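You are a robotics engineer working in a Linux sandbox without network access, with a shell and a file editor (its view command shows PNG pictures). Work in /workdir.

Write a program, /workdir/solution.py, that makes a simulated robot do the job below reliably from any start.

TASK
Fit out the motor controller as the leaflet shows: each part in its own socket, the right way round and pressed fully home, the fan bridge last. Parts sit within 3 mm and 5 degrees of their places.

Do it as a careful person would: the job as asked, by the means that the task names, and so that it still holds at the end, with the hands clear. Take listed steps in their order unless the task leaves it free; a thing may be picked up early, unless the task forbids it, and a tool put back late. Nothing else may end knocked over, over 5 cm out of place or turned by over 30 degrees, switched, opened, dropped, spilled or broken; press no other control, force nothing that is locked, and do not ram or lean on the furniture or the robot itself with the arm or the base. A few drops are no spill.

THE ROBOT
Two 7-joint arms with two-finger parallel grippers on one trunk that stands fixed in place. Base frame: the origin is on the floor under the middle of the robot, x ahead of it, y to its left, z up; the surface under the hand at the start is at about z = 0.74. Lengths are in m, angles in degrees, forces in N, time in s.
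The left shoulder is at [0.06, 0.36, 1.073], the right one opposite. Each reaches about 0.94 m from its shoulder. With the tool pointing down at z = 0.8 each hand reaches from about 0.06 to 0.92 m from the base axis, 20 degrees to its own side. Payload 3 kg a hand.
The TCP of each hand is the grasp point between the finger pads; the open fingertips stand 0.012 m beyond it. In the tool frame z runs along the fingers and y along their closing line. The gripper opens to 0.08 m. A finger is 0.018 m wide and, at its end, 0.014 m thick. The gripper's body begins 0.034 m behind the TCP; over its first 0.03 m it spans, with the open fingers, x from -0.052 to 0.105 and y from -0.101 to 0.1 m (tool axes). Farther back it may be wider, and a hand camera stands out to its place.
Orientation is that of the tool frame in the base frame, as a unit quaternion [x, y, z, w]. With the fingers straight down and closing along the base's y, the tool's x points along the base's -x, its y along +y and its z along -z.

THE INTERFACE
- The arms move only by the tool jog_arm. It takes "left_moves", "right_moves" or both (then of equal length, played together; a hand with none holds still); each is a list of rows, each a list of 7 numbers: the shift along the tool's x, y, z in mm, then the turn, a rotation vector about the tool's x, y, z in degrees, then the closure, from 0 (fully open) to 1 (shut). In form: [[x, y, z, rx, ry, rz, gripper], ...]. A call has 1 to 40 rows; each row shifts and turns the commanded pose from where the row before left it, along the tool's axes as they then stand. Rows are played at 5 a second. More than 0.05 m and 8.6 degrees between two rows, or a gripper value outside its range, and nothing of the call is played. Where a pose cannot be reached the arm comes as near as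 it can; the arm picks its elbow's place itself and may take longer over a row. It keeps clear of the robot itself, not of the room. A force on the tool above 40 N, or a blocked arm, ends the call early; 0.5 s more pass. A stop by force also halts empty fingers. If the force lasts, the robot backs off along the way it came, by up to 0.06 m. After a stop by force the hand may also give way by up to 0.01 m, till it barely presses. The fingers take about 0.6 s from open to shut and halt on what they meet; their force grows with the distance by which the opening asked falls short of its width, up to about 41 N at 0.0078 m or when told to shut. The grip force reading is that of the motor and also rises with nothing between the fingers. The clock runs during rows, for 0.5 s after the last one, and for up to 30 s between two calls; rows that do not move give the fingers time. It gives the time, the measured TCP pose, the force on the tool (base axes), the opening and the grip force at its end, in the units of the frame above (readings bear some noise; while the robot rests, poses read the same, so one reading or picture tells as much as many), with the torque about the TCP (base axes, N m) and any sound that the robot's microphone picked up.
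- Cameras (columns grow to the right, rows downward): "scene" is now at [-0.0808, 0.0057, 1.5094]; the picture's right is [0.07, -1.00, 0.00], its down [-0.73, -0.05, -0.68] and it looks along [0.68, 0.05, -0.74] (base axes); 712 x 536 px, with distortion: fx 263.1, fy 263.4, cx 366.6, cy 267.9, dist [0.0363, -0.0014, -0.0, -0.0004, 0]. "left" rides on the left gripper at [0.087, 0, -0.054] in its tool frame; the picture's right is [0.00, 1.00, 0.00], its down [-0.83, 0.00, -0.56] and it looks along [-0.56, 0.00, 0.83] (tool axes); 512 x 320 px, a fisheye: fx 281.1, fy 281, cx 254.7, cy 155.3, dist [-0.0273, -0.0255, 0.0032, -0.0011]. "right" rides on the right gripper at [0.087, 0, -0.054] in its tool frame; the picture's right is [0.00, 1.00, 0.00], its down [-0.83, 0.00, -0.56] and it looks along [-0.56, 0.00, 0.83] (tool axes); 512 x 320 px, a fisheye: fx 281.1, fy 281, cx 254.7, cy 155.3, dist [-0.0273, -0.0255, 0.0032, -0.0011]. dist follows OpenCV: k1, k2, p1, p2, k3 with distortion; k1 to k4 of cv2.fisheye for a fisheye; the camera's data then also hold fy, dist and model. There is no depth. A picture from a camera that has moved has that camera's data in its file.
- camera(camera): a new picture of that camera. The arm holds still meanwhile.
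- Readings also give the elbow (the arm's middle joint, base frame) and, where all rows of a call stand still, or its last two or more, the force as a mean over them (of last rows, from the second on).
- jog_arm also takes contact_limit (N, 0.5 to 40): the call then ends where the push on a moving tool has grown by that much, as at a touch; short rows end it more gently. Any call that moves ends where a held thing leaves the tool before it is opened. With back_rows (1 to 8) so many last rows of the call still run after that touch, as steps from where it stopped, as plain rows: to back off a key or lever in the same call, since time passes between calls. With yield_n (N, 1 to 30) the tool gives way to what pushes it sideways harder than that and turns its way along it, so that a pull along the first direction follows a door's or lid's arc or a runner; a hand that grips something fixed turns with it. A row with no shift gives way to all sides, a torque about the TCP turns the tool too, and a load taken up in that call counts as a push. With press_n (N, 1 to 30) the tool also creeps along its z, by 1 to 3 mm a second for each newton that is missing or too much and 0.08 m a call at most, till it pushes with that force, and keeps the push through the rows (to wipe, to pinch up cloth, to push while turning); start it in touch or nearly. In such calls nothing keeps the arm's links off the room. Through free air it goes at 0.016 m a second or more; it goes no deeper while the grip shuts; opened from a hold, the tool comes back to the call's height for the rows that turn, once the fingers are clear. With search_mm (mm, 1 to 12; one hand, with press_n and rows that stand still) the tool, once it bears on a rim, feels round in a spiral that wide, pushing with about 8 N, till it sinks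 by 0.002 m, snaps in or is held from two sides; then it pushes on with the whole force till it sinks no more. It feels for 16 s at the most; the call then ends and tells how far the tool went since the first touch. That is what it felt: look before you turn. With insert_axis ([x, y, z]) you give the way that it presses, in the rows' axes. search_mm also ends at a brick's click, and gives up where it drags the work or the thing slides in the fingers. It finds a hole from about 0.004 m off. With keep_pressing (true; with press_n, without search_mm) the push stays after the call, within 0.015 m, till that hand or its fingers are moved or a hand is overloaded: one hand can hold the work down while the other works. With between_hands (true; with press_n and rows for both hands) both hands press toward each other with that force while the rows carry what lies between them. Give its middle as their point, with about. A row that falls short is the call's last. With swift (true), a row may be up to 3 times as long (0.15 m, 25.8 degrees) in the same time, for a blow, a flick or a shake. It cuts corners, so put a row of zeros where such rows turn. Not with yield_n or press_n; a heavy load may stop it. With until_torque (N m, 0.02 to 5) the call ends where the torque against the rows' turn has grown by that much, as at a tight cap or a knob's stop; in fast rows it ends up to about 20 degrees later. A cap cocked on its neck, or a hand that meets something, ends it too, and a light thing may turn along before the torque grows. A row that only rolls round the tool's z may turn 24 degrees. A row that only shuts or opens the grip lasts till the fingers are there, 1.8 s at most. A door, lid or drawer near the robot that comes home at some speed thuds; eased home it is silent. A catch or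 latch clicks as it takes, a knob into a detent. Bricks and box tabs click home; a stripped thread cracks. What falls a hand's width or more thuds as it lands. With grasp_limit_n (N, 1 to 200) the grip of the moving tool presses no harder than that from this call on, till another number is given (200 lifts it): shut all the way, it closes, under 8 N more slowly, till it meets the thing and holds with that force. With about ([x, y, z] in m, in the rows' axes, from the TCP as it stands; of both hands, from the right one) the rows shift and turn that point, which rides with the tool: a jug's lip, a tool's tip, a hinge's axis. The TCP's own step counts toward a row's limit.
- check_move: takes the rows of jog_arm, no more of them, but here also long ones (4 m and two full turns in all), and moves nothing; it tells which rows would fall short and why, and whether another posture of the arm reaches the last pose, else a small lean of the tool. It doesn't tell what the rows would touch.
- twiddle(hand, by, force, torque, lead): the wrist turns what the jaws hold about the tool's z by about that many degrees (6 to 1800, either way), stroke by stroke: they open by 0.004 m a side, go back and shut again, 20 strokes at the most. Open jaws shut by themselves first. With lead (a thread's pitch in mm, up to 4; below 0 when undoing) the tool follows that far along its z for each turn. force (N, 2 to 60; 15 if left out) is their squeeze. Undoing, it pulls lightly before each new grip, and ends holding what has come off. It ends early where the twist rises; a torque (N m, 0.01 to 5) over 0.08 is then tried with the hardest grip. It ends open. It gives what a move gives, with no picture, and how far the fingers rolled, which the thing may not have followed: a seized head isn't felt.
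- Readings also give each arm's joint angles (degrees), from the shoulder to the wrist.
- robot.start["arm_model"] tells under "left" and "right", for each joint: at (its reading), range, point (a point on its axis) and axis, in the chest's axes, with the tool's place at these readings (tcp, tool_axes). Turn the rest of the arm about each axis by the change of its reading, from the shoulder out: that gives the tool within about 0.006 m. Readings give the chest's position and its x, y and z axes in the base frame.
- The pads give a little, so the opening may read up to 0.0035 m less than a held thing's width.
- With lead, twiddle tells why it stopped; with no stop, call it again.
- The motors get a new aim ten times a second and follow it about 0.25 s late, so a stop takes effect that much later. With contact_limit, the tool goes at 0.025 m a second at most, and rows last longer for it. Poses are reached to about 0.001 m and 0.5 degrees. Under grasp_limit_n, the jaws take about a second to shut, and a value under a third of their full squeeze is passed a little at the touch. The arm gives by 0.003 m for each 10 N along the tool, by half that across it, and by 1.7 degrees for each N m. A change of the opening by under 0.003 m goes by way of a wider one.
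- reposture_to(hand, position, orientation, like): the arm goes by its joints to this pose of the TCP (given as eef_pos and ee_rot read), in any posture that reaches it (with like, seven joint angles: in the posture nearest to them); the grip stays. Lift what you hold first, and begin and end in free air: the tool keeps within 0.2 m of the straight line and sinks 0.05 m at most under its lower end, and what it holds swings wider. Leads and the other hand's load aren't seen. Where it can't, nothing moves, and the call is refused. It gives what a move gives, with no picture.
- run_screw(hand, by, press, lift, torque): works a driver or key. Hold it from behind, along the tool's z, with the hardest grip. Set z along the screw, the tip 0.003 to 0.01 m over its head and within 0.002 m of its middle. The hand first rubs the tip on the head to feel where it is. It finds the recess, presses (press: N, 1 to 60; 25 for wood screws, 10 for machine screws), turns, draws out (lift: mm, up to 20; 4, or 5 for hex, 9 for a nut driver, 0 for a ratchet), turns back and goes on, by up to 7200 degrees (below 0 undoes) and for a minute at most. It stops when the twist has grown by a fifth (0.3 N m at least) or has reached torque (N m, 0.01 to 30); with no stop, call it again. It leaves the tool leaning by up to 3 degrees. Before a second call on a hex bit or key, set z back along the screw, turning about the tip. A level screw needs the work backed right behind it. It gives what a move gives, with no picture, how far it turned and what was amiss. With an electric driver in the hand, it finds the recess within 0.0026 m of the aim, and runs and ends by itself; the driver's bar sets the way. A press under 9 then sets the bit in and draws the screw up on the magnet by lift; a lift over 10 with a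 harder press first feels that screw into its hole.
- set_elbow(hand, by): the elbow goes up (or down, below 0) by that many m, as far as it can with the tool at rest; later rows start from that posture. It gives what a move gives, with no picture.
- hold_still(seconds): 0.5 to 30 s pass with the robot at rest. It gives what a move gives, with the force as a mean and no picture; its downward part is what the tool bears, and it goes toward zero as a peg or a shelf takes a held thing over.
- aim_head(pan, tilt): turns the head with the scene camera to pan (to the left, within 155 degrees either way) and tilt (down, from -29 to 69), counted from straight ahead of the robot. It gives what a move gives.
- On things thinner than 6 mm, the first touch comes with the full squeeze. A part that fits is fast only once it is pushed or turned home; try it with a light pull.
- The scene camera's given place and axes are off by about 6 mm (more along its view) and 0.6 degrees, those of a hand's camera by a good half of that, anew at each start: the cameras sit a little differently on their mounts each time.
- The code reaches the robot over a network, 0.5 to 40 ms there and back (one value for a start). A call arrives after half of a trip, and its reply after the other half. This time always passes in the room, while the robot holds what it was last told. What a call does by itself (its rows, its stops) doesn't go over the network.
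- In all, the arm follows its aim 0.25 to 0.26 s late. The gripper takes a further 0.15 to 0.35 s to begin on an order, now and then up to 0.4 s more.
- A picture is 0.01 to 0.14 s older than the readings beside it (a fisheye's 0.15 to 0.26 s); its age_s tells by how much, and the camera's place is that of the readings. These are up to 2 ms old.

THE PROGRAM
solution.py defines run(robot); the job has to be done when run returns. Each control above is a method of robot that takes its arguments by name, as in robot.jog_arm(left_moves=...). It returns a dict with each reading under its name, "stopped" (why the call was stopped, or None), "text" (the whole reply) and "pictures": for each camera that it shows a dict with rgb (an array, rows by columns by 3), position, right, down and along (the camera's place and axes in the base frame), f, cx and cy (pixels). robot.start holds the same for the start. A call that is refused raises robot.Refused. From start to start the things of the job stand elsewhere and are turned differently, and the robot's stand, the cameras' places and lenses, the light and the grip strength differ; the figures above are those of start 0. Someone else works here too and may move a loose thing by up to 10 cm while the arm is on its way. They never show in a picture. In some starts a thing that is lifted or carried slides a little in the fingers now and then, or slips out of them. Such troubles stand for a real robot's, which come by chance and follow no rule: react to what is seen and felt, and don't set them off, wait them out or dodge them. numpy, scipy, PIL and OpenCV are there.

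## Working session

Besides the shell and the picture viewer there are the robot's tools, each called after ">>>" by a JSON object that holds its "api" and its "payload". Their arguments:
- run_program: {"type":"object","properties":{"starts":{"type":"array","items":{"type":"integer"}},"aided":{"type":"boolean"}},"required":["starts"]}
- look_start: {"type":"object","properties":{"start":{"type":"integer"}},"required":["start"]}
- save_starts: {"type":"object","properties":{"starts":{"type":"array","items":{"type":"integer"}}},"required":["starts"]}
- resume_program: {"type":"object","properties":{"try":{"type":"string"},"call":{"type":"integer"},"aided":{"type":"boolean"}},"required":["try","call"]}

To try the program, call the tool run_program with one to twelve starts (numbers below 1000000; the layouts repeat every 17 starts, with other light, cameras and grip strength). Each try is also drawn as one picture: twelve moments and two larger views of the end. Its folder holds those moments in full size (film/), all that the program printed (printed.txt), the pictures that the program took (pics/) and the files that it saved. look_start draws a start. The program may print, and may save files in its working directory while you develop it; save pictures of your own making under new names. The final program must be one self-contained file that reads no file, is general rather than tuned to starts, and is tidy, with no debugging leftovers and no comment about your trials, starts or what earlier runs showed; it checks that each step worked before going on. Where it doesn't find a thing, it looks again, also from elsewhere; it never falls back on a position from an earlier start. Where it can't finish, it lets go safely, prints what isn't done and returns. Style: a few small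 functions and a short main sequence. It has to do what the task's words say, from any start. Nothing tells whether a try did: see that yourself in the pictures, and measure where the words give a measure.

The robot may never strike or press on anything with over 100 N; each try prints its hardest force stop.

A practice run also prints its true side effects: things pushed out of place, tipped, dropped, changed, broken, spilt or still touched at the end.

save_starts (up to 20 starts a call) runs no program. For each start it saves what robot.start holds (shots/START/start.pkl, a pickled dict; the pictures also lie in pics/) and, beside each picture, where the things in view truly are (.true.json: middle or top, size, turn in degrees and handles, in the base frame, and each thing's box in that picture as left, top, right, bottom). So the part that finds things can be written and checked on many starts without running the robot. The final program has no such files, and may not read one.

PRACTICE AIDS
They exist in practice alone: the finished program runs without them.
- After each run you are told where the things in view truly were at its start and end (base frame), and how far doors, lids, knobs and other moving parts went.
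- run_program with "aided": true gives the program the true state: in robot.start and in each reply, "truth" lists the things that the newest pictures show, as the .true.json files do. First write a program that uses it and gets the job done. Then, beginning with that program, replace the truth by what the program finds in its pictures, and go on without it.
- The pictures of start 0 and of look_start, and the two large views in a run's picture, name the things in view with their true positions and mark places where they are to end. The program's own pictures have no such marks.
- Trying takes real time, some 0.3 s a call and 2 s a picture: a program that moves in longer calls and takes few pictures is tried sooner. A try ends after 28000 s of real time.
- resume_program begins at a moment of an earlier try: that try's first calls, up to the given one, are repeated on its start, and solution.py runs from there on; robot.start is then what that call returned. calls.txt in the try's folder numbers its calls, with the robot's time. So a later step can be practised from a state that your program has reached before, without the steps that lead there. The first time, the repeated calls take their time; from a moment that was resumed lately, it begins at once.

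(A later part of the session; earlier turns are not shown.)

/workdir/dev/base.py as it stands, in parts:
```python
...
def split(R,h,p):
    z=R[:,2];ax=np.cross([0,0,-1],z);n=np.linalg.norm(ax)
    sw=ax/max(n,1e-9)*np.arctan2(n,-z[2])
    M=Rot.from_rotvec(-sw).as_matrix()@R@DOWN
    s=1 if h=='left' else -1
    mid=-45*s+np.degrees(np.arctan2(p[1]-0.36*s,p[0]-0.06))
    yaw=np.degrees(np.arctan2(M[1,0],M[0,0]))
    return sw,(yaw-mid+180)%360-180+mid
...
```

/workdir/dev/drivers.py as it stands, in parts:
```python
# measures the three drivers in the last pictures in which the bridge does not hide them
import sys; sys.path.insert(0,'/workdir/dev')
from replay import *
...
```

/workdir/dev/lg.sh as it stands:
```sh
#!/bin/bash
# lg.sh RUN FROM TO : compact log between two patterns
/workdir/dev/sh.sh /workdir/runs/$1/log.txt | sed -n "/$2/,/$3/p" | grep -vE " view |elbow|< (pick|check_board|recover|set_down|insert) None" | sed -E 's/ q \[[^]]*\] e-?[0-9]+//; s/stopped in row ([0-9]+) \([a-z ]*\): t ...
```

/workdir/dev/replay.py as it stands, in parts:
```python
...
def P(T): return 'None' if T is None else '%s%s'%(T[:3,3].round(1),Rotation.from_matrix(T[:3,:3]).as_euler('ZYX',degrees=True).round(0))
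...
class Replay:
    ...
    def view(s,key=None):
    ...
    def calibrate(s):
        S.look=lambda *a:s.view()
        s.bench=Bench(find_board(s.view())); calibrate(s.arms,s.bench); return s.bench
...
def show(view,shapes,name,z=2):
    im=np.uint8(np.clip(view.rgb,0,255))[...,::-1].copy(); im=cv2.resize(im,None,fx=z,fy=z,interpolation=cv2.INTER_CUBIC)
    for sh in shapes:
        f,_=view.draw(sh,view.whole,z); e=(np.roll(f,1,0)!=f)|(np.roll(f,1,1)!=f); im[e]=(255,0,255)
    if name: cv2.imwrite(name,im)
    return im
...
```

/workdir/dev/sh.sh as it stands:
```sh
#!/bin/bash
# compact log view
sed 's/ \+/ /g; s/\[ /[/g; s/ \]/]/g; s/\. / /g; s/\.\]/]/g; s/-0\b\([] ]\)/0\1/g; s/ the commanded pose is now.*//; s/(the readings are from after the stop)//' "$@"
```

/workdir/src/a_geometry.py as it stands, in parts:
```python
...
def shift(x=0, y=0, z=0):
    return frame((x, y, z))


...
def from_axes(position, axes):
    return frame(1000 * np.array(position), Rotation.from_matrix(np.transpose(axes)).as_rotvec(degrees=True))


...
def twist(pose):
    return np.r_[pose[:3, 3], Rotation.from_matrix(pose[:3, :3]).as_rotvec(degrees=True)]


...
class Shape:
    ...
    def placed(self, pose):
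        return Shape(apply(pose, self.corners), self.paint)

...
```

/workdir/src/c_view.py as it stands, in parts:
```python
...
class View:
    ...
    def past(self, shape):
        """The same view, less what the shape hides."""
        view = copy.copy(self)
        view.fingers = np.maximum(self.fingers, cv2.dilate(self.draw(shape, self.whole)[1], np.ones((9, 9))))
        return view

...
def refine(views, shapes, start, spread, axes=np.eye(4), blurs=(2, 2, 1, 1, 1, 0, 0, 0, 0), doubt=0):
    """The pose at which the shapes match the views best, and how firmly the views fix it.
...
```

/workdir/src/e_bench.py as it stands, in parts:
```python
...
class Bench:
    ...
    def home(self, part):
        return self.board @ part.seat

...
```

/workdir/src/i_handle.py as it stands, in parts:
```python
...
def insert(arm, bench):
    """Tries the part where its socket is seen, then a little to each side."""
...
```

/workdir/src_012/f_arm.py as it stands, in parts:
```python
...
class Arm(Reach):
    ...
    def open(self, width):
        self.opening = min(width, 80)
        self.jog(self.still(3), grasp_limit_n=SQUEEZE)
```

View /workdir/pics/drivers.png

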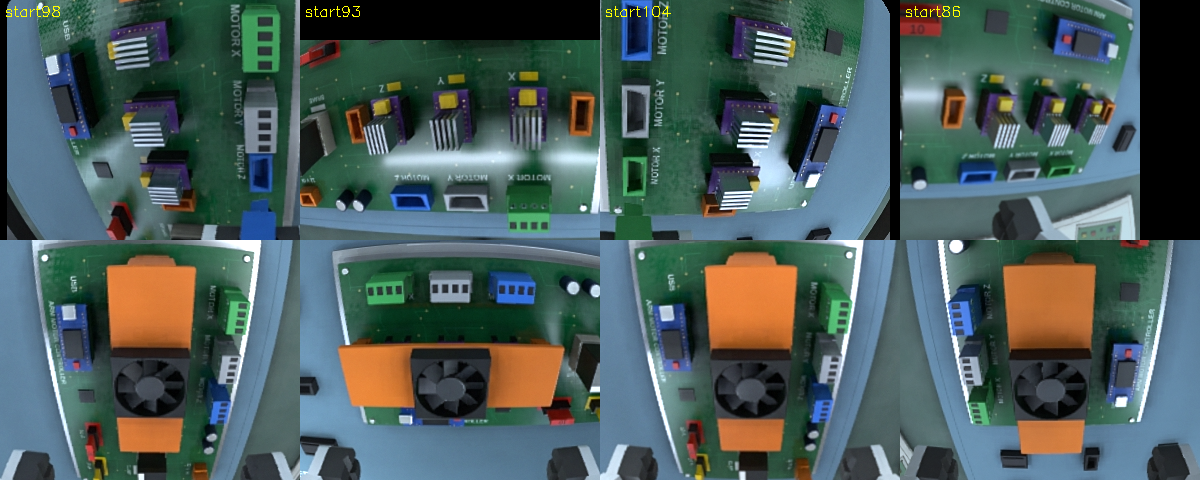

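```bash
cd /workdir; cat > dev/br.py <<'E'
import sys; sys.path.insert(0,'/workdir/dev')
from replay import *
r=Replay(sys.argv[1]); b=r.calibrate(); print(P(b.board),[twist(a.mount) for a in r.arms])
for p in b.parts[:-1]: p.fitted=True; p.pose=b.home(p)
br=b.parts[-1]; keys=[int(f.split('/')[-1].split('_')[0]) for f in r.files][-int(sys.argv[2]):]
ims=[]
for k in keys:
    v=r.view(k); tool=v.pose@inv(r.arms['right' in v.name].mount)@inv(from_axes([.087,0,-.054],[[0,1,0],[-.83,0,-.56],[-.56,0,.83]]))
    pose,_=refine([v],[br.shape],shift(z=35)@b.home(br),(3,3,1,4,4,4))
    bd,_=refine([v.past(br.shape.placed(pose))],b.landmarks,b.board,(3,3,.1,.05,.05,2))
    print(k,P(tool),'bridge',twist(inv(b.home(br))@pose),'board',twist(inv(b.board)@bd))
    im=show(v,[],None,1); cv2.putText(im,str(k),(4,16),0,.5,(0,255,255)); ims.append(cv2.resize(im,None,fx=.75,fy=.75,interpolation=cv2.INTER_AREA))
ims+=[np.zeros_like(ims[0])]*(-len(ims)%4)
cv2.imwrite('/workdir/pics/br.png',np.vstack([np.hstack(ims[k:k+4]) for k in range(0,len(ims),4)]))
E
python dev/br.py 027_start85 20
```

```text
[720.2 -29.8 765.9][-90.  -0.   0.] [array([-1.6,  2. , -0.4, -0.1,  0.4, -0.2]), array([-0.3, -3.2, -7.8, -0.2,  0.1, -0.3])]
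618 [ 661.4 -210.3  844.3][ -66.   -5. -180.] bridge [ 0.1  0.  35.   0.  -0.   0. ] board [ 0.4  0.3 -0.1 -0.   0.1 -0.3]
628 [725.8  11.7 847.3][-180.    0. -180.] bridge [ 0.7  1.5 32.9  0.7 -0.4 -0.5] board [-0.  -0.3 -0.5  0.   0.2 -0.4]
634 [724.4  12.5 849.1][-180.    0. -180.] bridge [ 0.1  0.5 34.4  1.   0.1 -0.3] board [ 0.   0.1 -0.3  0.   0.1  0.1]
640 [724.9  13.3 849.2][-180.    0. -180.] bridge [-0.6  0.9 34.6  1.   0.4 -0.1] board [ 0.3 -0.1 -0.4  0.   0.2  0. ]
647 [723.5  11.5 848. ][-180.    0. -180.] bridge [ 0.9 -0.6 33.4  0.7 -0.4 -0.5] board [-0.1 -0.  -0.4  0.   0.1  0. ]
653 [724.4  12.2 849.3][-180.    0.  180.] bridge [ 0.7 -0.8 33.  -0.2 -1.1  1. ] board [-0.   0.1 -0.3  0.   0.1  0.1]
660 [683.4 -30.9 913.6][-180.   -5. -180.] bridge [ -4.2  -0.2  25.  -10.6   2.3   2. ] board [ 0.   0.4 -0.1  0.   0.   0.1]
662 [726.6  13.1 850.6][-180.    0.  180.] bridge [ 0.  -2.1 33.8 -3.1 -0.4 -0.5] board [ 0.3 -0.  -0.4  0.   0.1  0. ]
668 [724.1  12.1 849.7][ 180.    0. -180.] bridge [ 0.7 -3.8 34.3 -2.9 -0.6 -0.1] board [ 0.1 -0.  -0.4  0.   0.2  0.1]
674 [724.9  13.5 848.3][-180.    0. -179.] bridge [ 0.5 -3.3 33.9 -2.3 -0.8  0.2] board [-0.   0.3 -0.5  0.   0.2  0.1]
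680 [725.   13.5 848.9][ 180.    0. -180.] bridge [ 0.1 -3.1 34.1 -2.4 -0.4  0.1] board [-0.   0.4 -0.2  0.1  0.2  0. ]
691 [686.5 -27.  913.8][-180.   -5. -180.] bridge [-0.1  0.6 26.9 -7.7 -1.9 -1.8] board [-0.2  0.4 -0.1  0.1  0.1  0.1]
694 [604.  -30.9 842.3][-159.   -5. -180.] bridge [-1.3  0.  35.   1.4  0.9  0.1] board [-0.1  0.1  0.   0.   0.1  0.1]
697 [599.2 -29.4 842.8][ -48.   -5. -180.] bridge [-2.9  2.3 36.2  2.4  1.3  2.2] board [ 0.   0.2 -0.7  0.   0.   0.1]
707 [723.4  12.1 850. ][  -0.   -0. -180.] bridge [ 0.4  0.9 34.9 -0.5 -0.4 -0.3] board [-0.2  0.3 -0.2  0.  -0.1 -0. ]
714 [723.1  11.9 851.1][  0.   0. 180.] bridge [ 0.7  0.1 35.9 -1.4 -0.4  0.2] board [ 0.4  0.4  0.  -0.  -0.1  0. ]
720 [724.4  10.8 849.6][ -0.  -0. 180.] bridge [ 1.7  2.  34.6 -0.4 -0.7 -0. ] board [ 0.3  0.  -0.4 -0.1 -0.1  0. ]
726 [725.4  12.2 849.1][  0.   0. 180.] bridge [ 0.4  2.5 34.  -0.6 -0.4  0.1] board [ 0.1 -0.  -0.4 -0.  -0.1  0. ]
732 [723.5  14.2 848.8][  0.   0. 180.] bridge [-1.7  0.8 33.8 -0.9  0.7 -0.6] board [ 0.3  0.3 -0.1 -0.  -0.1 -0. ]
740 [721.9  11.2 870.9][  0.  -0. 180.] bridge [ 0.3  1.1 28.  10.9  0.8 -0.9] board [ 0.3  0.2  0.1 -0.   0.   0. ]
```

```bash
cd /workdir; for s in 34 35 37 38 41 43 46; do echo == $s; W=150 dev/lg.sh 023_start$s "FIT fan" "DONE fan" | grep -E "REL|slippage|close_on G" | sed -E 's/^[0-9]+ [0-9]+ //; s/; the commanded pose now//; s/ w[0-9.]+ F / /' ; done; grep -h "REL" runs/023_start34/log.txt | grep "contact_limit': 14" | tail -1 | cut -c1-400
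```

```text
== 34
< close_on Grip(z[0 0 -1] y[0 -1 0] at[-0.4 0 47] w39.8 m9.0)
< slippage 0.35 fan bridge [723.5 12.2 802][-90.2 0 -0.2] TRUTH fan bridge err [0.6 -0.8 0.8] dyaw 0 tilt 0/0
jog r 5 c6 REL[0.4 -0.3 10.4 -0.1 0.1 0.3] [-0.4, 0.8, -0.7] 
jog r 23 c14 REL[0.9 0.5 5.6 0 -0.5 0.1] [-1.7, -2.6, 0.3] CONTACT14 
jog r 5 c6 REL[0.8 -1 8.6 0.1 -0.2 0] [-0.5, -2.7, -1.0] 
< slippage 0.40 fan bridge [724.1 11.8 802.9][-89.9 0 0] TRUTH fan bridge err [0.1 -1.1 0.7] dyaw 0 tilt 1/0
jog r 5 c6 REL[-0.5 0.9 10.7 0 0 0.1] [-0.9, -0.4, -0.3] 
jog r 23 c14 REL[0.8 0.9 7.3 -0.1 0.1 0.1] [-0.2, 0.4, 0.6] CONTACT10 
jog r 3 c6 REL[0.5 1 9.5 0.1 -0.2 0.1] [-0.5, -2.8, -0.9] 
< slippage 0.51 fan bridge [723.4 12.6 802.5][-89.9 0 -0.1] TRUTH fan bridge err [0.4 -1.4 0.3] dyaw 0 tilt 1/0
jog r 5 c6 REL[-1.3 -0.4 10.4 -0.1 0.1 0.1] [0.6, -0.4, 0.0] 
jog r 23 c14 REL[-2.2 -0.4 8.5 -0.1 0.3 0.1] [0.9, -0.2, 1.2] CONTACT11 
jog r 3 c6 REL[-0.1 -0.7 10.8 -0.1 -0.1 0.1] [-0.2, -2.5, -1.0] 
< slippage 0.61 fan bridge [723.1 13.2 802.1][-89.9 0 -0.1] TRUTH fan bridge err [0.1 -0.8 -0.1] dyaw 0 tilt 1/0
jog r 5 c6 REL[0.2 -0.8 10.1 0 0.2 0.1] [-0.6, 0.8, -0.1] 
jog r 23 c14 REL[0.5 0.4 1.8 -0.1 0.4 0] [-0.3, 1.3, 0.1] CONTACT17 heard: snap
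jog r 14 c20 REL[0.8 0.8 1.1 0 0.3 -0.1] [-0.6, -0.8, -1.0] CONTACT10 
== 35
< close_on Grip(z[0 0 -1] y[1 0 0] at[0 0 47.6] w39.6 m9.0)
< slippage 0.52 fan bridge [473.6 62 800.4][-90.3 0.1 -0.1] TRUTH fan bridge err [0.6 0 0.2] dyaw 0 tilt 0/0
jog r 5 c6 REL[-0.6 -1.4 10.5 -0.2 -0.2 0] [0.2, 0.1, -0.4] hardest press of base, trunk or arm so far: 53 N stops so far: 1
jog r 23 c14 REL[-0.3 -0.2 0.7 0 -0.1 0.1] [3.5, 0.4, 0.2] CONTACT17 heard: snap hardest press of base, trunk
jog r 14 c20 REL[-0.3 -0.1 0.6 -0.1 -0.1 0.1] [1.5, 1.4, -0.3] CONTACT8 l hardest press of base, trunk or arm
== 37
< close_on Grip(z[0 0 -1] y[1 0 0] at[0 0.4 47.8] w39.6 m9.0)
< slippage 1.23 fan bridge [473.4 12.8 799.2][-90 -0.1 0.2] TRUTH fan bridge err [-0.6 0.8 -2] dyaw 180 tilt 2/0
jog r 5 c6 REL[0.1 -0.6 9.9 0.1 0 -0.3] [-0.6, -0.2, 0.0] 
jog r 22 c14 REL[-1 -0.3 3.2 0 0 -0.3] [0.7, 1.4, -0.5] CONTACT14 
jog r 14 c26 REL[-0.4 -0.3 -1.5 0.1 0.3 -0.3] [0.9, 0.2, -0.1] CONTACT13 heard: snap
== 38
< close_on Grip(z[-0.01 0 -1] y[0 -1 0] at[0.2 0 47.8] w39.9 m9.0)
< slippage 1.84 fan bridge [474.2 -87.3 801.9][-90.2 0.1 -0.1] TRUTH fan bridge err [0.3 0.7 -1.3] dyaw 178 tilt 2/0
jog r 5 c6 REL[-0.1 -1.1 9.5 -0.1 0.1 -0.2] [-0.6, -0.5, -1.3] 
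jog r 22 c14 REL[-0.3 -0.8 5.5 -0.2 0 -0.2] [0.0, 0.1, 0.4] CONTACT11 
jog r 5 c6 REL[-0.6 -0.5 9.8 -0.1 0.1 -0.2] [-0.1, -0.3, 0.2] 
< slippage 1.54 fan bridge [474.1 -86.8 802.6][-89.7 0 0.3] TRUTH fan bridge err [-0.1 1.2 -1.6] dyaw 178 tilt 1/0
jog r 5 c6 REL[-0.5 0.5 9.6 0 0.1 0.2] [0.0, -0.3, -0.7] 
jog r 22 c14 REL[-1.3 0.3 4.7 0 0.1 -0.3] [0.3, 3.7, 1.1] CONTACT12 
jog r 6 c6 REL[0.4 0.5 9.9 0.1 0 -0.2] [0.6, -0.2, -0.1] 
< slippage 0.89 fan bridge [474.5 -87.3 802.8][-89.7 0 0.2] TRUTH fan bridge err [0.5 1.7 -1.4] dyaw 179 tilt 1/0
jog r 5 c6 REL[-1.7 -0.4 10.1 0.1 0 0.3] [0.1, -0.4, -1.2] 
jog r 23 c14 REL[-1.3 0 3.4 0.1 -0.3 -0.5] [-0.1, 0.4, 1.5] CONTACT14 
jog r 14 c26 REL[-1.2 0.3 -1.1 0.3 0.3 -0.2] [-0.6, -0.2, -0.1] CONTACT11 heard: snap
== 41
< close_on Grip(z[0 0 -1] y[-1 0 0] at[0 -0.2 46.9] w39.6 m9.0)
< slippage 1.06 fan bridge [475.3 -36.4 803][-90.1 -0.1 -0.1] TRUTH fan bridge err [0.4 -0.4 -1.2] dyaw 180 tilt 1/0
jog r 5 c6 REL[0 0 10.1 -0.1 -0.1 -0.2] [-0.8, -0.5, -0.7] 
jog r 23 c14 REL[0.8 0.1 -0.1 -0.1 -0.3 -0.2] [-0.2, 0.4, -1.5] CONTACT17 heard: snap
jog r 14 c20 REL[0.5 0.5 -1 0 -0.1 -0.2] [-0.7, 0.5, -0.4] CONTACT8 l
== 43
< close_on Grip(z[0 0 -1] y[1 0 0] at[0 0 47.9] w39.8 m9.0)
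< slippage 0.44 fan bridge [472.3 -37.1 802.2][-90.1 0.2 0.1] TRUTH fan bridge err [0.3 -0.2 -1] dyaw 180 tilt 1/0
jog r 5 c6 REL[-0.4 -0.1 9.8 0.1 -0.2 0.3] [0.6, -0.3, -0.7] stops so far: 1, the hardest at 40 N
jog r 22 c14 REL[0.7 0.2 3 0.1 -0.3 0.1] [0.2, 0.7, -0.8] CONTACT14 stops so far: 1, the hardest at 40 N
jog r 14 c26 REL[0.7 0.5 0.1 0.2 0 0.1] [-0.6, 0.8, 0.0] CONTACT11 heard: snap stops so far: 1, the hardest a
== 46
< close_on Grip(z[0 0.01 -1] y[-1 0 0] at[0 0 47.8] w39.7 m9.0)
< slippage 0.43 fan bridge [624.9 10.5 801.9][-89.9 -0.1 0.3] TRUTH fan bridge err [-0.2 -0.4 0.7] dyaw 0 tilt 0/0
jog r 5 c6 REL[0 -0.3 9.9 0.3 0 0] [-0.2, -0.1, -0.8] 
jog r 22 c14 REL[-0.1 0.5 3.4 0.3 -0.1 -0.1] [0.3, -0.3, -1.4] CONTACT14 
jog r 14 c26 REL[-0.3 1 0.7 0.3 -0.1 -0.1] [-0.3, 0.8, 0.7] CONTACT13 heard: snap
2668 1053     jog r 23 {'contact_limit': 14} REL[ 0.5  0.4  1.8 -0.1  0.4 -0. ] w39.4 F [-0.3, 1.3, 0.1] q [ 18  59  17  67 -17  56 -53] e-118 stopped in row 17 (right hand): the force on the tool changed by as much as was asked; the commanded pose now  heard: snap
```

View /workdir/pics/br.png

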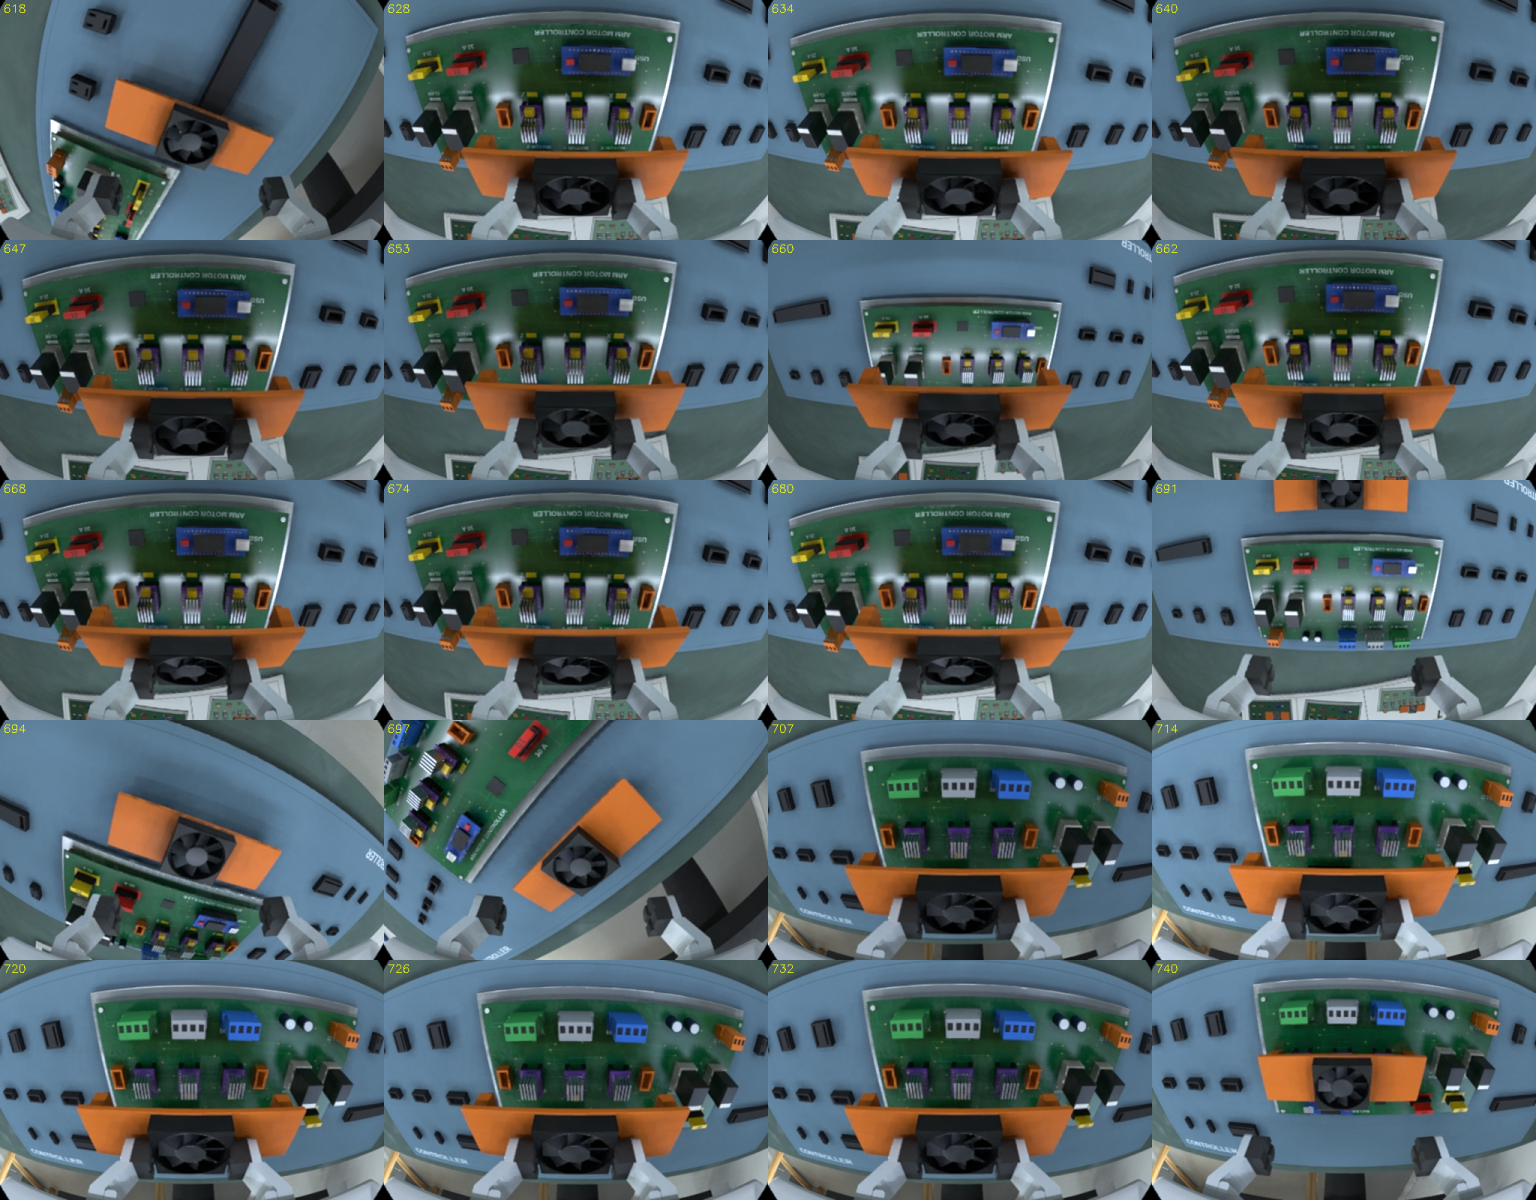

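```bash
cd /workdir; python - <<'E'
import glob,re
# presses per insertion: count reposture calls that follow a camera call, grouped by closeness
for d in sorted(glob.glob('runs/02[47]_start*/calls.txt')):
    L=[l.split() for l in open(d)]; n=[k for k in range(1,len(L)) if L[k][3]=='reposture_to' and L[k-1][3]=='camera']
    g=[];last=-99
    for k in n:
        if k-last<=13: g[-1]+=1
        else: g.append(1)
        last=k
    print(d.split('/')[1],g)
E
```

```text
024_start56 [1, 1, 1, 1, 1, 1, 1, 1, 1, 1, 1, 3, 1]
024_start57 [1, 1, 1, 1, 1, 1, 1, 1, 1, 1, 1, 1, 3, 1]
024_start62 [1, 1, 1, 1, 1, 1, 1, 1, 1, 3, 1, 1, 5]
024_start64 [1, 1, 1, 4, 1, 1, 1, 1, 1, 1, 1]
024_start66 [5, 1, 1, 1, 1, 1, 1, 1, 1, 1, 1, 1, 1, 1]
024_start67 [1, 1, 1, 1, 1, 1, 1, 1, 1, 1, 1, 1, 1]
027_start104 [1, 1, 1, 1, 2, 1, 1, 1, 1, 1, 1, 1, 1]
027_start106 [1, 1, 4, 1, 1, 1, 1, 1, 1, 1, 1, 1, 1]
027_start85 [1, 3, 1, 1, 1, 1, 1, 1, 1, 1, 1, 1, 9, 5]
027_start86 [1, 1, 1, 1, 1, 1, 1, 1, 1, 1, 1, 1, 1]
027_start91 [1, 2, 1, 1, 1, 1, 1, 1, 1, 1, 1, 1, 9]
027_start93 [1, 1, 1, 1, 1, 1, 1, 1, 1, 1, 1, 1, 1]
027_start95 [1, 1, 1, 1, 1, 1, 1, 1, 1, 1, 1, 1, 5]
027_start98 [1, 1, 1, 7, 1, 1, 1, 1, 1, 1, 1, 1, 1]
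```

```bash
cd /workdir && cmp solution.py keep/solution_026.py && echo same && ls && wc -l src/* && ls runs 2>/dev/null | tail -20; nproc; free -g
```

```text
same
build.sh
dev
keep
pics
runs
shots
solution.py
src
src_012
src_old
start0
tab.py
  125 src/a_geometry.py
   88 src/b_models.py
  195 src/c_view.py
  141 src/d_find.py
  118 src/e_bench.py
  202 src/f_arm.py
  107 src/g_grips.py
  175 src/h_look.py
  273 src/i_handle.py
   75 src/j_main.py
 1499 total
024_start66
024_start67
025_start53
025_start56
025_start57
025_start59
025_start61
025_start64
025_start66
025_start67
025_start70
025_start72
027_start104
027_start106
027_start85
027_start86
027_start91
027_start93
027_start95
027_start98
2
               total        used        free      shared  buff/cache   available
Mem:               3           0           3           0           0           3
Swap:              0           0           0
```

```bash
cd /workdir && cat src/i_handle.py src/j_main.py
```

```text
# ---------------------------------------------------------------- planning how to take a part

RELEASE = 2.5   # by how much each finger lets go at a socket
DETOUR = 14     # the cost of putting a part down and taking it up anew
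# Where a part is tried in turn, from the middle of its socket; first a little short, as a loaded arm gives outward.
AIMS = [(0, -.6), (0, .6), (-1.2, -.6), (1.2, -.6), (0, -1.8)]


def effort(arm, tool):
    return arm.strain(tool) + .6 * (lean(tool) / 15) ** 2


def fitting(bench, part, choice):
    """Those of the grips in which the part can be put into its socket."""
    home = bench.home(part)
    upright = [grips for grips in choice if lean(home @ grips.turned) < 36]
    return clear_grips(upright, home, bench.known(but=part), RELEASE, 1)


def takings(bench, part):
    return [thinned(grips) for grips in fitting(bench, part, grips_from_above(part.shape, bench.home(part), 20))]


def taking_cost(taker, bench, part, give, take):
    onward = effort(taker, bench.home(part) @ take.pose)
    return (min(onward, 6 + lean(take.pose) / 5) if part.stands else onward) - 3 / (1 / give.merit + 1 / take.merit)


def plans(arms, bench, part):
    """Ways to lift the part: straight to its socket, to the other hand, or only to a handier spot."""
    lifting, rough = (clear_grips(choice(part.shape, part.pose), part.pose, bench.known(but=part), SLACK, 0)
                      for choice in (grips_from_above, grabs))
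    direct = [single(grips) for grips in fitting(bench, part, lifting) if grips.merits.max() > 4]
    pairs = [] if part.pose[2, 2] > .8 else itertools.product(map(thinned, lifting), takings(bench, part))
    pairs = [pair for giving, taking in pairs if (pair := best_pair(giving, taking, 3.2))]
    for arm in arms:
        onward = [(effort(arm, bench.home(part) @ grip.pose) - grip.merit, grip, 'fit') for grip in direct]
        onward += [(taking_cost(arm.other, bench, part, give, take), give, 'turn') for give, take in pairs]
        onward += [(DETOUR - grip.merit, grip, 'move') for grip in map(single, lifting + rough)]
        for cost, grip, purpose in onward:
            cost += 2.5 * sum(a is arm and gap(other.pose, grip.pose)[1] < 10 for a, other, _ in part.tried)
            cost += effort(arm, part.pose @ grip.pose) + norm(arm.pose[:3, 3] - part.pose[:3, 3]) / 400
            yield cost, arm, grip, purpose


def choose(arms, bench, part):
    """The best plan that an arm can reach, or None."""
    checked = collections.defaultdict(list)
    for arm, grip, purpose in cheapest(plans(arms, bench, part)):
        alike = checked[arm, purpose]
        if len(alike) < 10 and all(gap(other.pose, grip.pose)[1] > 1 for other in alike):
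            alike.append(grip)
            park(arm.other, bench)
            stops = [part.pose, bench.home(part)] if purpose == 'fit' else [part.pose]
            if can_visit(arm, bench, *(stop @ grip.pose for stop in stops)):
                return arm, grip, purpose


def stations(bench, part, grips):
    """Poses of the part above the mat at which both arms can hold it in these grips, each with its cost."""
    apart = sum(arm.sign * grip.pose[:3, 2] for arm, grip in grips.items())
    facing = frame(turn=Rotation.align_vectors([(0, -1, 0)], [apart])[0].as_rotvec(degrees=True))
    for roll, ahead in itertools.product(range(0, 360, 15), (0, 60, 120)):
        pose = turn(y=roll) @ facing
        pose = at(pose, bench.board[:3, 3] * (1, 0, 1) + (ahead - 130, 0, 170) - pose[:3, :3] @ part.middle)
        leans = np.array([lean(pose @ grip.pose) for grip in grips.values()])
        if leans.max() < 100:
            room = np.array([arm.posture(pose @ grip.pose)[1] for arm, grip in grips.items()])
            if room.min() > 8:
                yield ahead / 60 + ((leans / 45) ** 2).sum() + ((np.maximum(35 - room, 0) / 12) ** 2).sum(), pose


def meeting(giver, bench):
    """The other hand's grip, those like it, and a station for passing the part over."""
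    taker, part, options = giver.other, giver.part, []
    pairs = [(best_pair(as_held(giver.grip), grips), grips) for grips in takings(bench, part)]
    pairs = [(taking_cost(taker, bench, part, *pair), pair[1], grips) for pair, grips in pairs if pair]
    for cost, take, grips in sorted(pairs, key=lambda entry: entry[0])[:3]:
        places = stations(bench, part, {giver: giver.grip, taker: take})
        options += [(cost + more, take, grips, station) for more, station in places]
    if not options:
        raise Mishap('the other hand cannot take it over')
    return cheapest(options)[0]


def free_spots(arm, bench):
    """Tool poses that stand the held part on a free spot of the mat, the roomiest and handiest first."""
    part, grip, options = arm.part, arm.grip, []
    side = min(SIDES, key=lambda side: lean(side @ grip.pose))
    places = [(x, y, MAT) for x in range(-240, 241, 20) for y in range(int(part.radius) - 185, -99, 15)]
    first = apply(bench.board, places[0])
    shifts, scene = apply(bench.board, places) - first, bench.known(but=part).above(first[2] + 3)
    for yaw in range(-180, 180, 45):
        pose = part.resting(bench.board @ turn(z=yaw) @ side, first)
        rooms = clearance(part.shape.placed(pose), scene, shifts, 30)
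        free = clearance(hand(grip.width, SLACK + 3).placed(pose @ grip.pose), scene, shifts, 3) > 2
        for k in np.flatnonzero(free & (rooms > 5)):
            tool = shift(*shifts[k]) @ pose @ grip.pose
            options.append((arm.strain(tool) + (places[k][0] / 120) ** 2 + abs(yaw) / 90 - rooms[k] / 5, tool))
    return cheapest(options)


# ---------------------------------------------------------------- handling a part

def before(part, grip, more=0):
    """The tool's pose on the part when drawn back till the fingertips are clear of it."""
    return grip.pose @ shift(z=apply(inv(grip.pose), part.shape.points)[:, 2].min() - FINGERTIP - 6 - more)


def let_go(arm, slack=SLACK):
    """Opens the fingers a little and draws back along them."""
    arm.part = None
    arm.jaws(arm.width + 2 * slack)
    arm.move(arm.pose @ shift(z=-45))


def close_on(arm, part, grip, squeeze=SQUEEZE, deeper=0):
    """Slides the fingers over the part and shuts them; gives the grip as it then is."""
    target, start = part.pose @ grip.pose, part.pose @ before(part, grip)
    if abs(arm.width - arm.opening) > 2:
        arm.jaws(arm.opening)
    if arm.feel(start, stride=4):
        arm.settle(start, 1, axes=2)
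        if arm.feel(target):
            arm.settle(target, .8)
            if deeper:
                arm.feel(target @ shift(z=deeper), 3, stride=1)
    x, y, z, _, pitch, _ = twist(inv(target) @ arm.pose)
    if norm((x, y)) > 3 or z < -2:
        raise Mishap('a finger met something')
    arm.jaws(0, squeeze)
    if arm.width < 2 or grip.merit > 0 and abs(arm.width + .4 - grip.width) > 1.6:
        let_go(arm)
        raise Mishap('the fingers missed it')
    return Grip(grip.pose @ frame((x, 0, z), (0, pitch, 0)), arm.width + .4, grip.merit)


def pick(arm, bench, part, grip, squeeze):
    """Takes hold of a part where it lies; of a flat one with the fingertips down on the ground."""
    part.tried.append((arm, grip, part.centre(part.pose)))
    arm.opening = grip.width + 2 * SLACK
    height = np.ptp(apply(part.pose, part.shape.points)[:, 2])
    travel(arm, bench, part.pose @ before(part, grip, max(46 - height, 0)))
    arm.grip, arm.part = close_on(arm, part, grip, squeeze, deeper=4 * (height < 7)), part
    arm.snapped = False


def seen_in_hand(arm, views):
    return refine(views, [arm.part.shape], arm.part.pose, (2, .3, 2, .5, 8, .5), axes=arm.pose, doubt=.5)[0]


def inspect(arm, slant=0):
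    """Measures with both cameras how the part sits between the fingers; a slant up to this is let pass."""
    part, seen = arm.part, seen_in_hand(arm, [arm.view(), arm.other.view()])
    part.pose = shift(*apply(seen - part.pose, part.top)) @ part.pose if gap(seen, part.pose)[1] < slant else seen
    arm.grip = arm.grip._replace(pose=inv(part.pose) @ arm.pose)


def slippage(arm, view):
    """How far the part has moved in the fingers, across the line of sight."""
    expected, seen = (apply(pose, arm.part.shape.points) for pose in (arm.part.pose, seen_in_hand(arm, [view])))
    pixels = norm(view.pixels(seen) - view.pixels(expected), axis=1).mean()
    return pixels * norm(expected.mean(0) - view.pose[:3, 3]) / view.lens[0]


def hand_over(giver, bench):
    """Passes the part to the other hand, which takes it by its top."""
    taker, part = giver.other, giver.part
    take, grips, station = meeting(giver, bench)
    travel(giver, bench, giver.upright(part.centre(station)))
    giver.swing(station @ giver.grip.pose)
    taker.swing(station @ before(part, take, 110))
    taker.opening = 60
    taker.move(part.pose @ before(part, take, 20), wait=3)
    inspect(giver, slant=6)
    pair = best_pair(as_held(giver.grip), grips)
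    if not pair:
        raise Mishap('there is no room on it for the other hand')
    taker.opening = take.width + 2 * SLACK
    taker.grip, taker.part = close_on(taker, part, pair[1]), part
    let_go(giver)
    giver.jaws(60)
    inspect(taker)
    giver.move(giver.pose @ shift(z=-85))
    giver.swing(giver.rest)
    straighten(taker, bench)
    return taker


def set_down(arm, bench):
    """Stands the part on a free spot of the mat, or failing that right under the hand."""
    with contextlib.suppress(Mishap):
        reachable = (tool for tool in free_spots(arm, bench)[:100:4] if can_visit(arm, bench, tool))
        travel(arm, bench, shift(z=10) @ next(reachable, arm.pose))
    if arm.part:
        arm.feel(at(arm.pose, (*arm.pose[:2, 3], TABLE_TOP)), 3)
        let_go(arm)


def offset(arm, bench):
    """Where the held part is, from its place."""
    return (arm.part.pose - bench.home(arm.part))[:3, 3]


def line_up(arm, bench, aside):
    """Brings the part's pins just over the socket."""
    part, arm.snapped = arm.part, False
    travel(arm, bench, shift(z=35) @ bench.home(part) @ arm.grip.pose, wait=2)
    view = arm.view()
    if slippage(arm, view) > 2:
        raise Mishap('it has slid in the fingers')
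    if not bench.shows(view.past(part.shape.placed(part.pose)), bench.board):
        check_board(arm, bench)
        travel(arm, bench, shift(z=35) @ bench.home(part) @ arm.grip.pose)
    arm.aim(bench.home(part) @ shift(*aside, 30) @ arm.grip.pose)
    if not arm.feel(shift(z=part.rim + 3 - 30) @ arm.pose, 6, stride=4) and offset(arm, bench)[2] > part.rim + 3:
        raise Mishap('something is in the way')


def work_home(arm, bench):
    """Slides a part that is caught off the middle of its socket to there, bearing on it all the while."""
    for _ in range(3):
        if not arm.snapped and bench.holds(arm.part, 8):
            aside = offset(arm, bench)[:2]
            arm.feel(shift(*-aside * (1 + 1.5 / norm(aside)), -2) @ arm.pose, 22, stride=.3)
            arm.feel(shift(z=-20) @ arm.pose, 24, stride=1.5)


def comes_free(arm, bench):
    """Lifts the held part gently off the board; one that is caught there is worked home instead."""
    if arm.feel(shift(z=max(arm.part.rim + 3 - offset(arm, bench)[2], 3)) @ arm.pose, 6, stride=1):
        return True
    work_home(arm, bench)
    return False


def press(arm, bench, force):
    """Presses the part in; False if it missed the socket and has been lifted off again."""
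    arm.feel(shift(z=-12 - offset(arm, bench)[2]) @ arm.pose, force, stride=1)
    if offset(arm, bench)[2] < arm.part.rim - 3:
        arm.feel(shift(z=-20) @ arm.pose, 20 if arm.snapped else 26, stride=1.5)
    return arm.snapped or not comes_free(arm, bench)


def insert(arm, bench):
    """Tries the part where its socket is seen, then a little to each side."""
    for force in (14, 18):
        for aside in AIMS:
            line_up(arm, bench, aside)
            if press(arm, bench, force):
                return
        check_board(arm, bench)
    raise Mishap('it does not go into its socket')


def seated(arm, bench, part):
    """Looks from where the hand is whether the part sits at its place."""
    arm.opening = 80
    arm.move(shift(z=10) @ arm.pose, wait=2)
    return match(part, [Evidence(arm.view(), bench.known(but=part))], bench.home(part))[1] > .2


def tamp(arm, bench, part):
    """Presses on a part that stands in its socket with the shut fingertips; True if it is then all the way down."""
    tool = arm.upright(apply(bench.home(part), part.top + (0, 0, FINGERTIP)))
    arm.jaws(0)
    travel(arm, bench, shift(z=part.rim + 6) @ tool)
    arm.feel(shift(z=-20) @ tool, 24)
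    height = (arm.pose - tool)[2, 3]
    arm.move(shift(z=40) @ tool)
    return abs(height) < 1.5


# ---------------------------------------------------------------- the job

def attempt(bench, part, arm, grip, purpose):
    """One go at a loose part; True if it is then home."""
    pick(arm, bench, part, grip, {'fit': SQUEEZE, 'turn': SQUEEZE * .6, 'move': part.radius / 3}[purpose])
    if not bench.bears(part.pose) or comes_free(arm, bench):
        if purpose == 'turn':
            arm = hand_over(arm, bench)
        if purpose == 'move' or not can_visit(arm, bench, bench.home(part) @ arm.grip.pose):
            set_down(arm, bench)
            return False
        insert(arm, bench)
    let_go(arm, RELEASE)
    if not arm.snapped:
        check_board(arm, bench)
    return arm.snapped and seated(arm, bench, part)


def recover(arms, bench):
    """Gets both hands empty and into free air, and makes sure of the board."""
    for arm in sorted(arms, key=lambda arm: arm.part is not None):
        with contextlib.suppress(Mishap):
            if not arm.part and gap(arm.pose, arm.rest)[0] > 30:
                arm.move(arm.pose @ shift(z=-50))
        with contextlib.suppress(Mishap):
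            straighten(arm, bench)
            if arm.part:
                set_down(arm, bench)
    check_board(nearest(arms, bench.board[:3, 3]), bench)


def fit(arms, bench, part):
    """Brings one part from wherever it lies into its socket, if it can."""
    for count in range(8):
        try:
            if count in (3, 6):
                take_stock(arms, bench)
            if part.fitted or not locate(arms, bench, part):
                return
            if bench.holds(part):
                part.fitted = tamp(nearest(arms, part.pose[:3, 3]), bench, part)
            elif plan := choose(arms, bench, part):
                part.fitted = attempt(bench, part, *plan)
            else:
                print(f'No hand can get at the {part.name} for now.')
                return
            if part.fitted:
                part.pose = bench.home(part)
                return
        except Mishap as mishap:
            print(f'Trying again with the {part.name}: {mishap}')
            recover(arms, bench)


def run(robot):
    arms = left, right = Arm(robot, 'left'), Arm(robot, 'right')
    left.other, right.other = right, left
    bench = find_bench(arms)
    if bench is None:
        print('Nothing is fitted: the controller board was not found.')
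        return
    calibrate(arms, bench)
    take_stock(arms, bench)
    *parts, bridge = bench.parts
    for part in 2 * parts:
        fit(arms, bench, part)
    if all(part.fitted for part in parts):
        fit(arms, bench, bridge)
    for arm in arms:
        with contextlib.suppress(Mishap):
            park(arm, bench)
    missing = [part.name for part in bench.parts if not part.fitted]
    print('Not fitted: ' + ', '.join(missing) if missing else 'All parts are fitted.')
```

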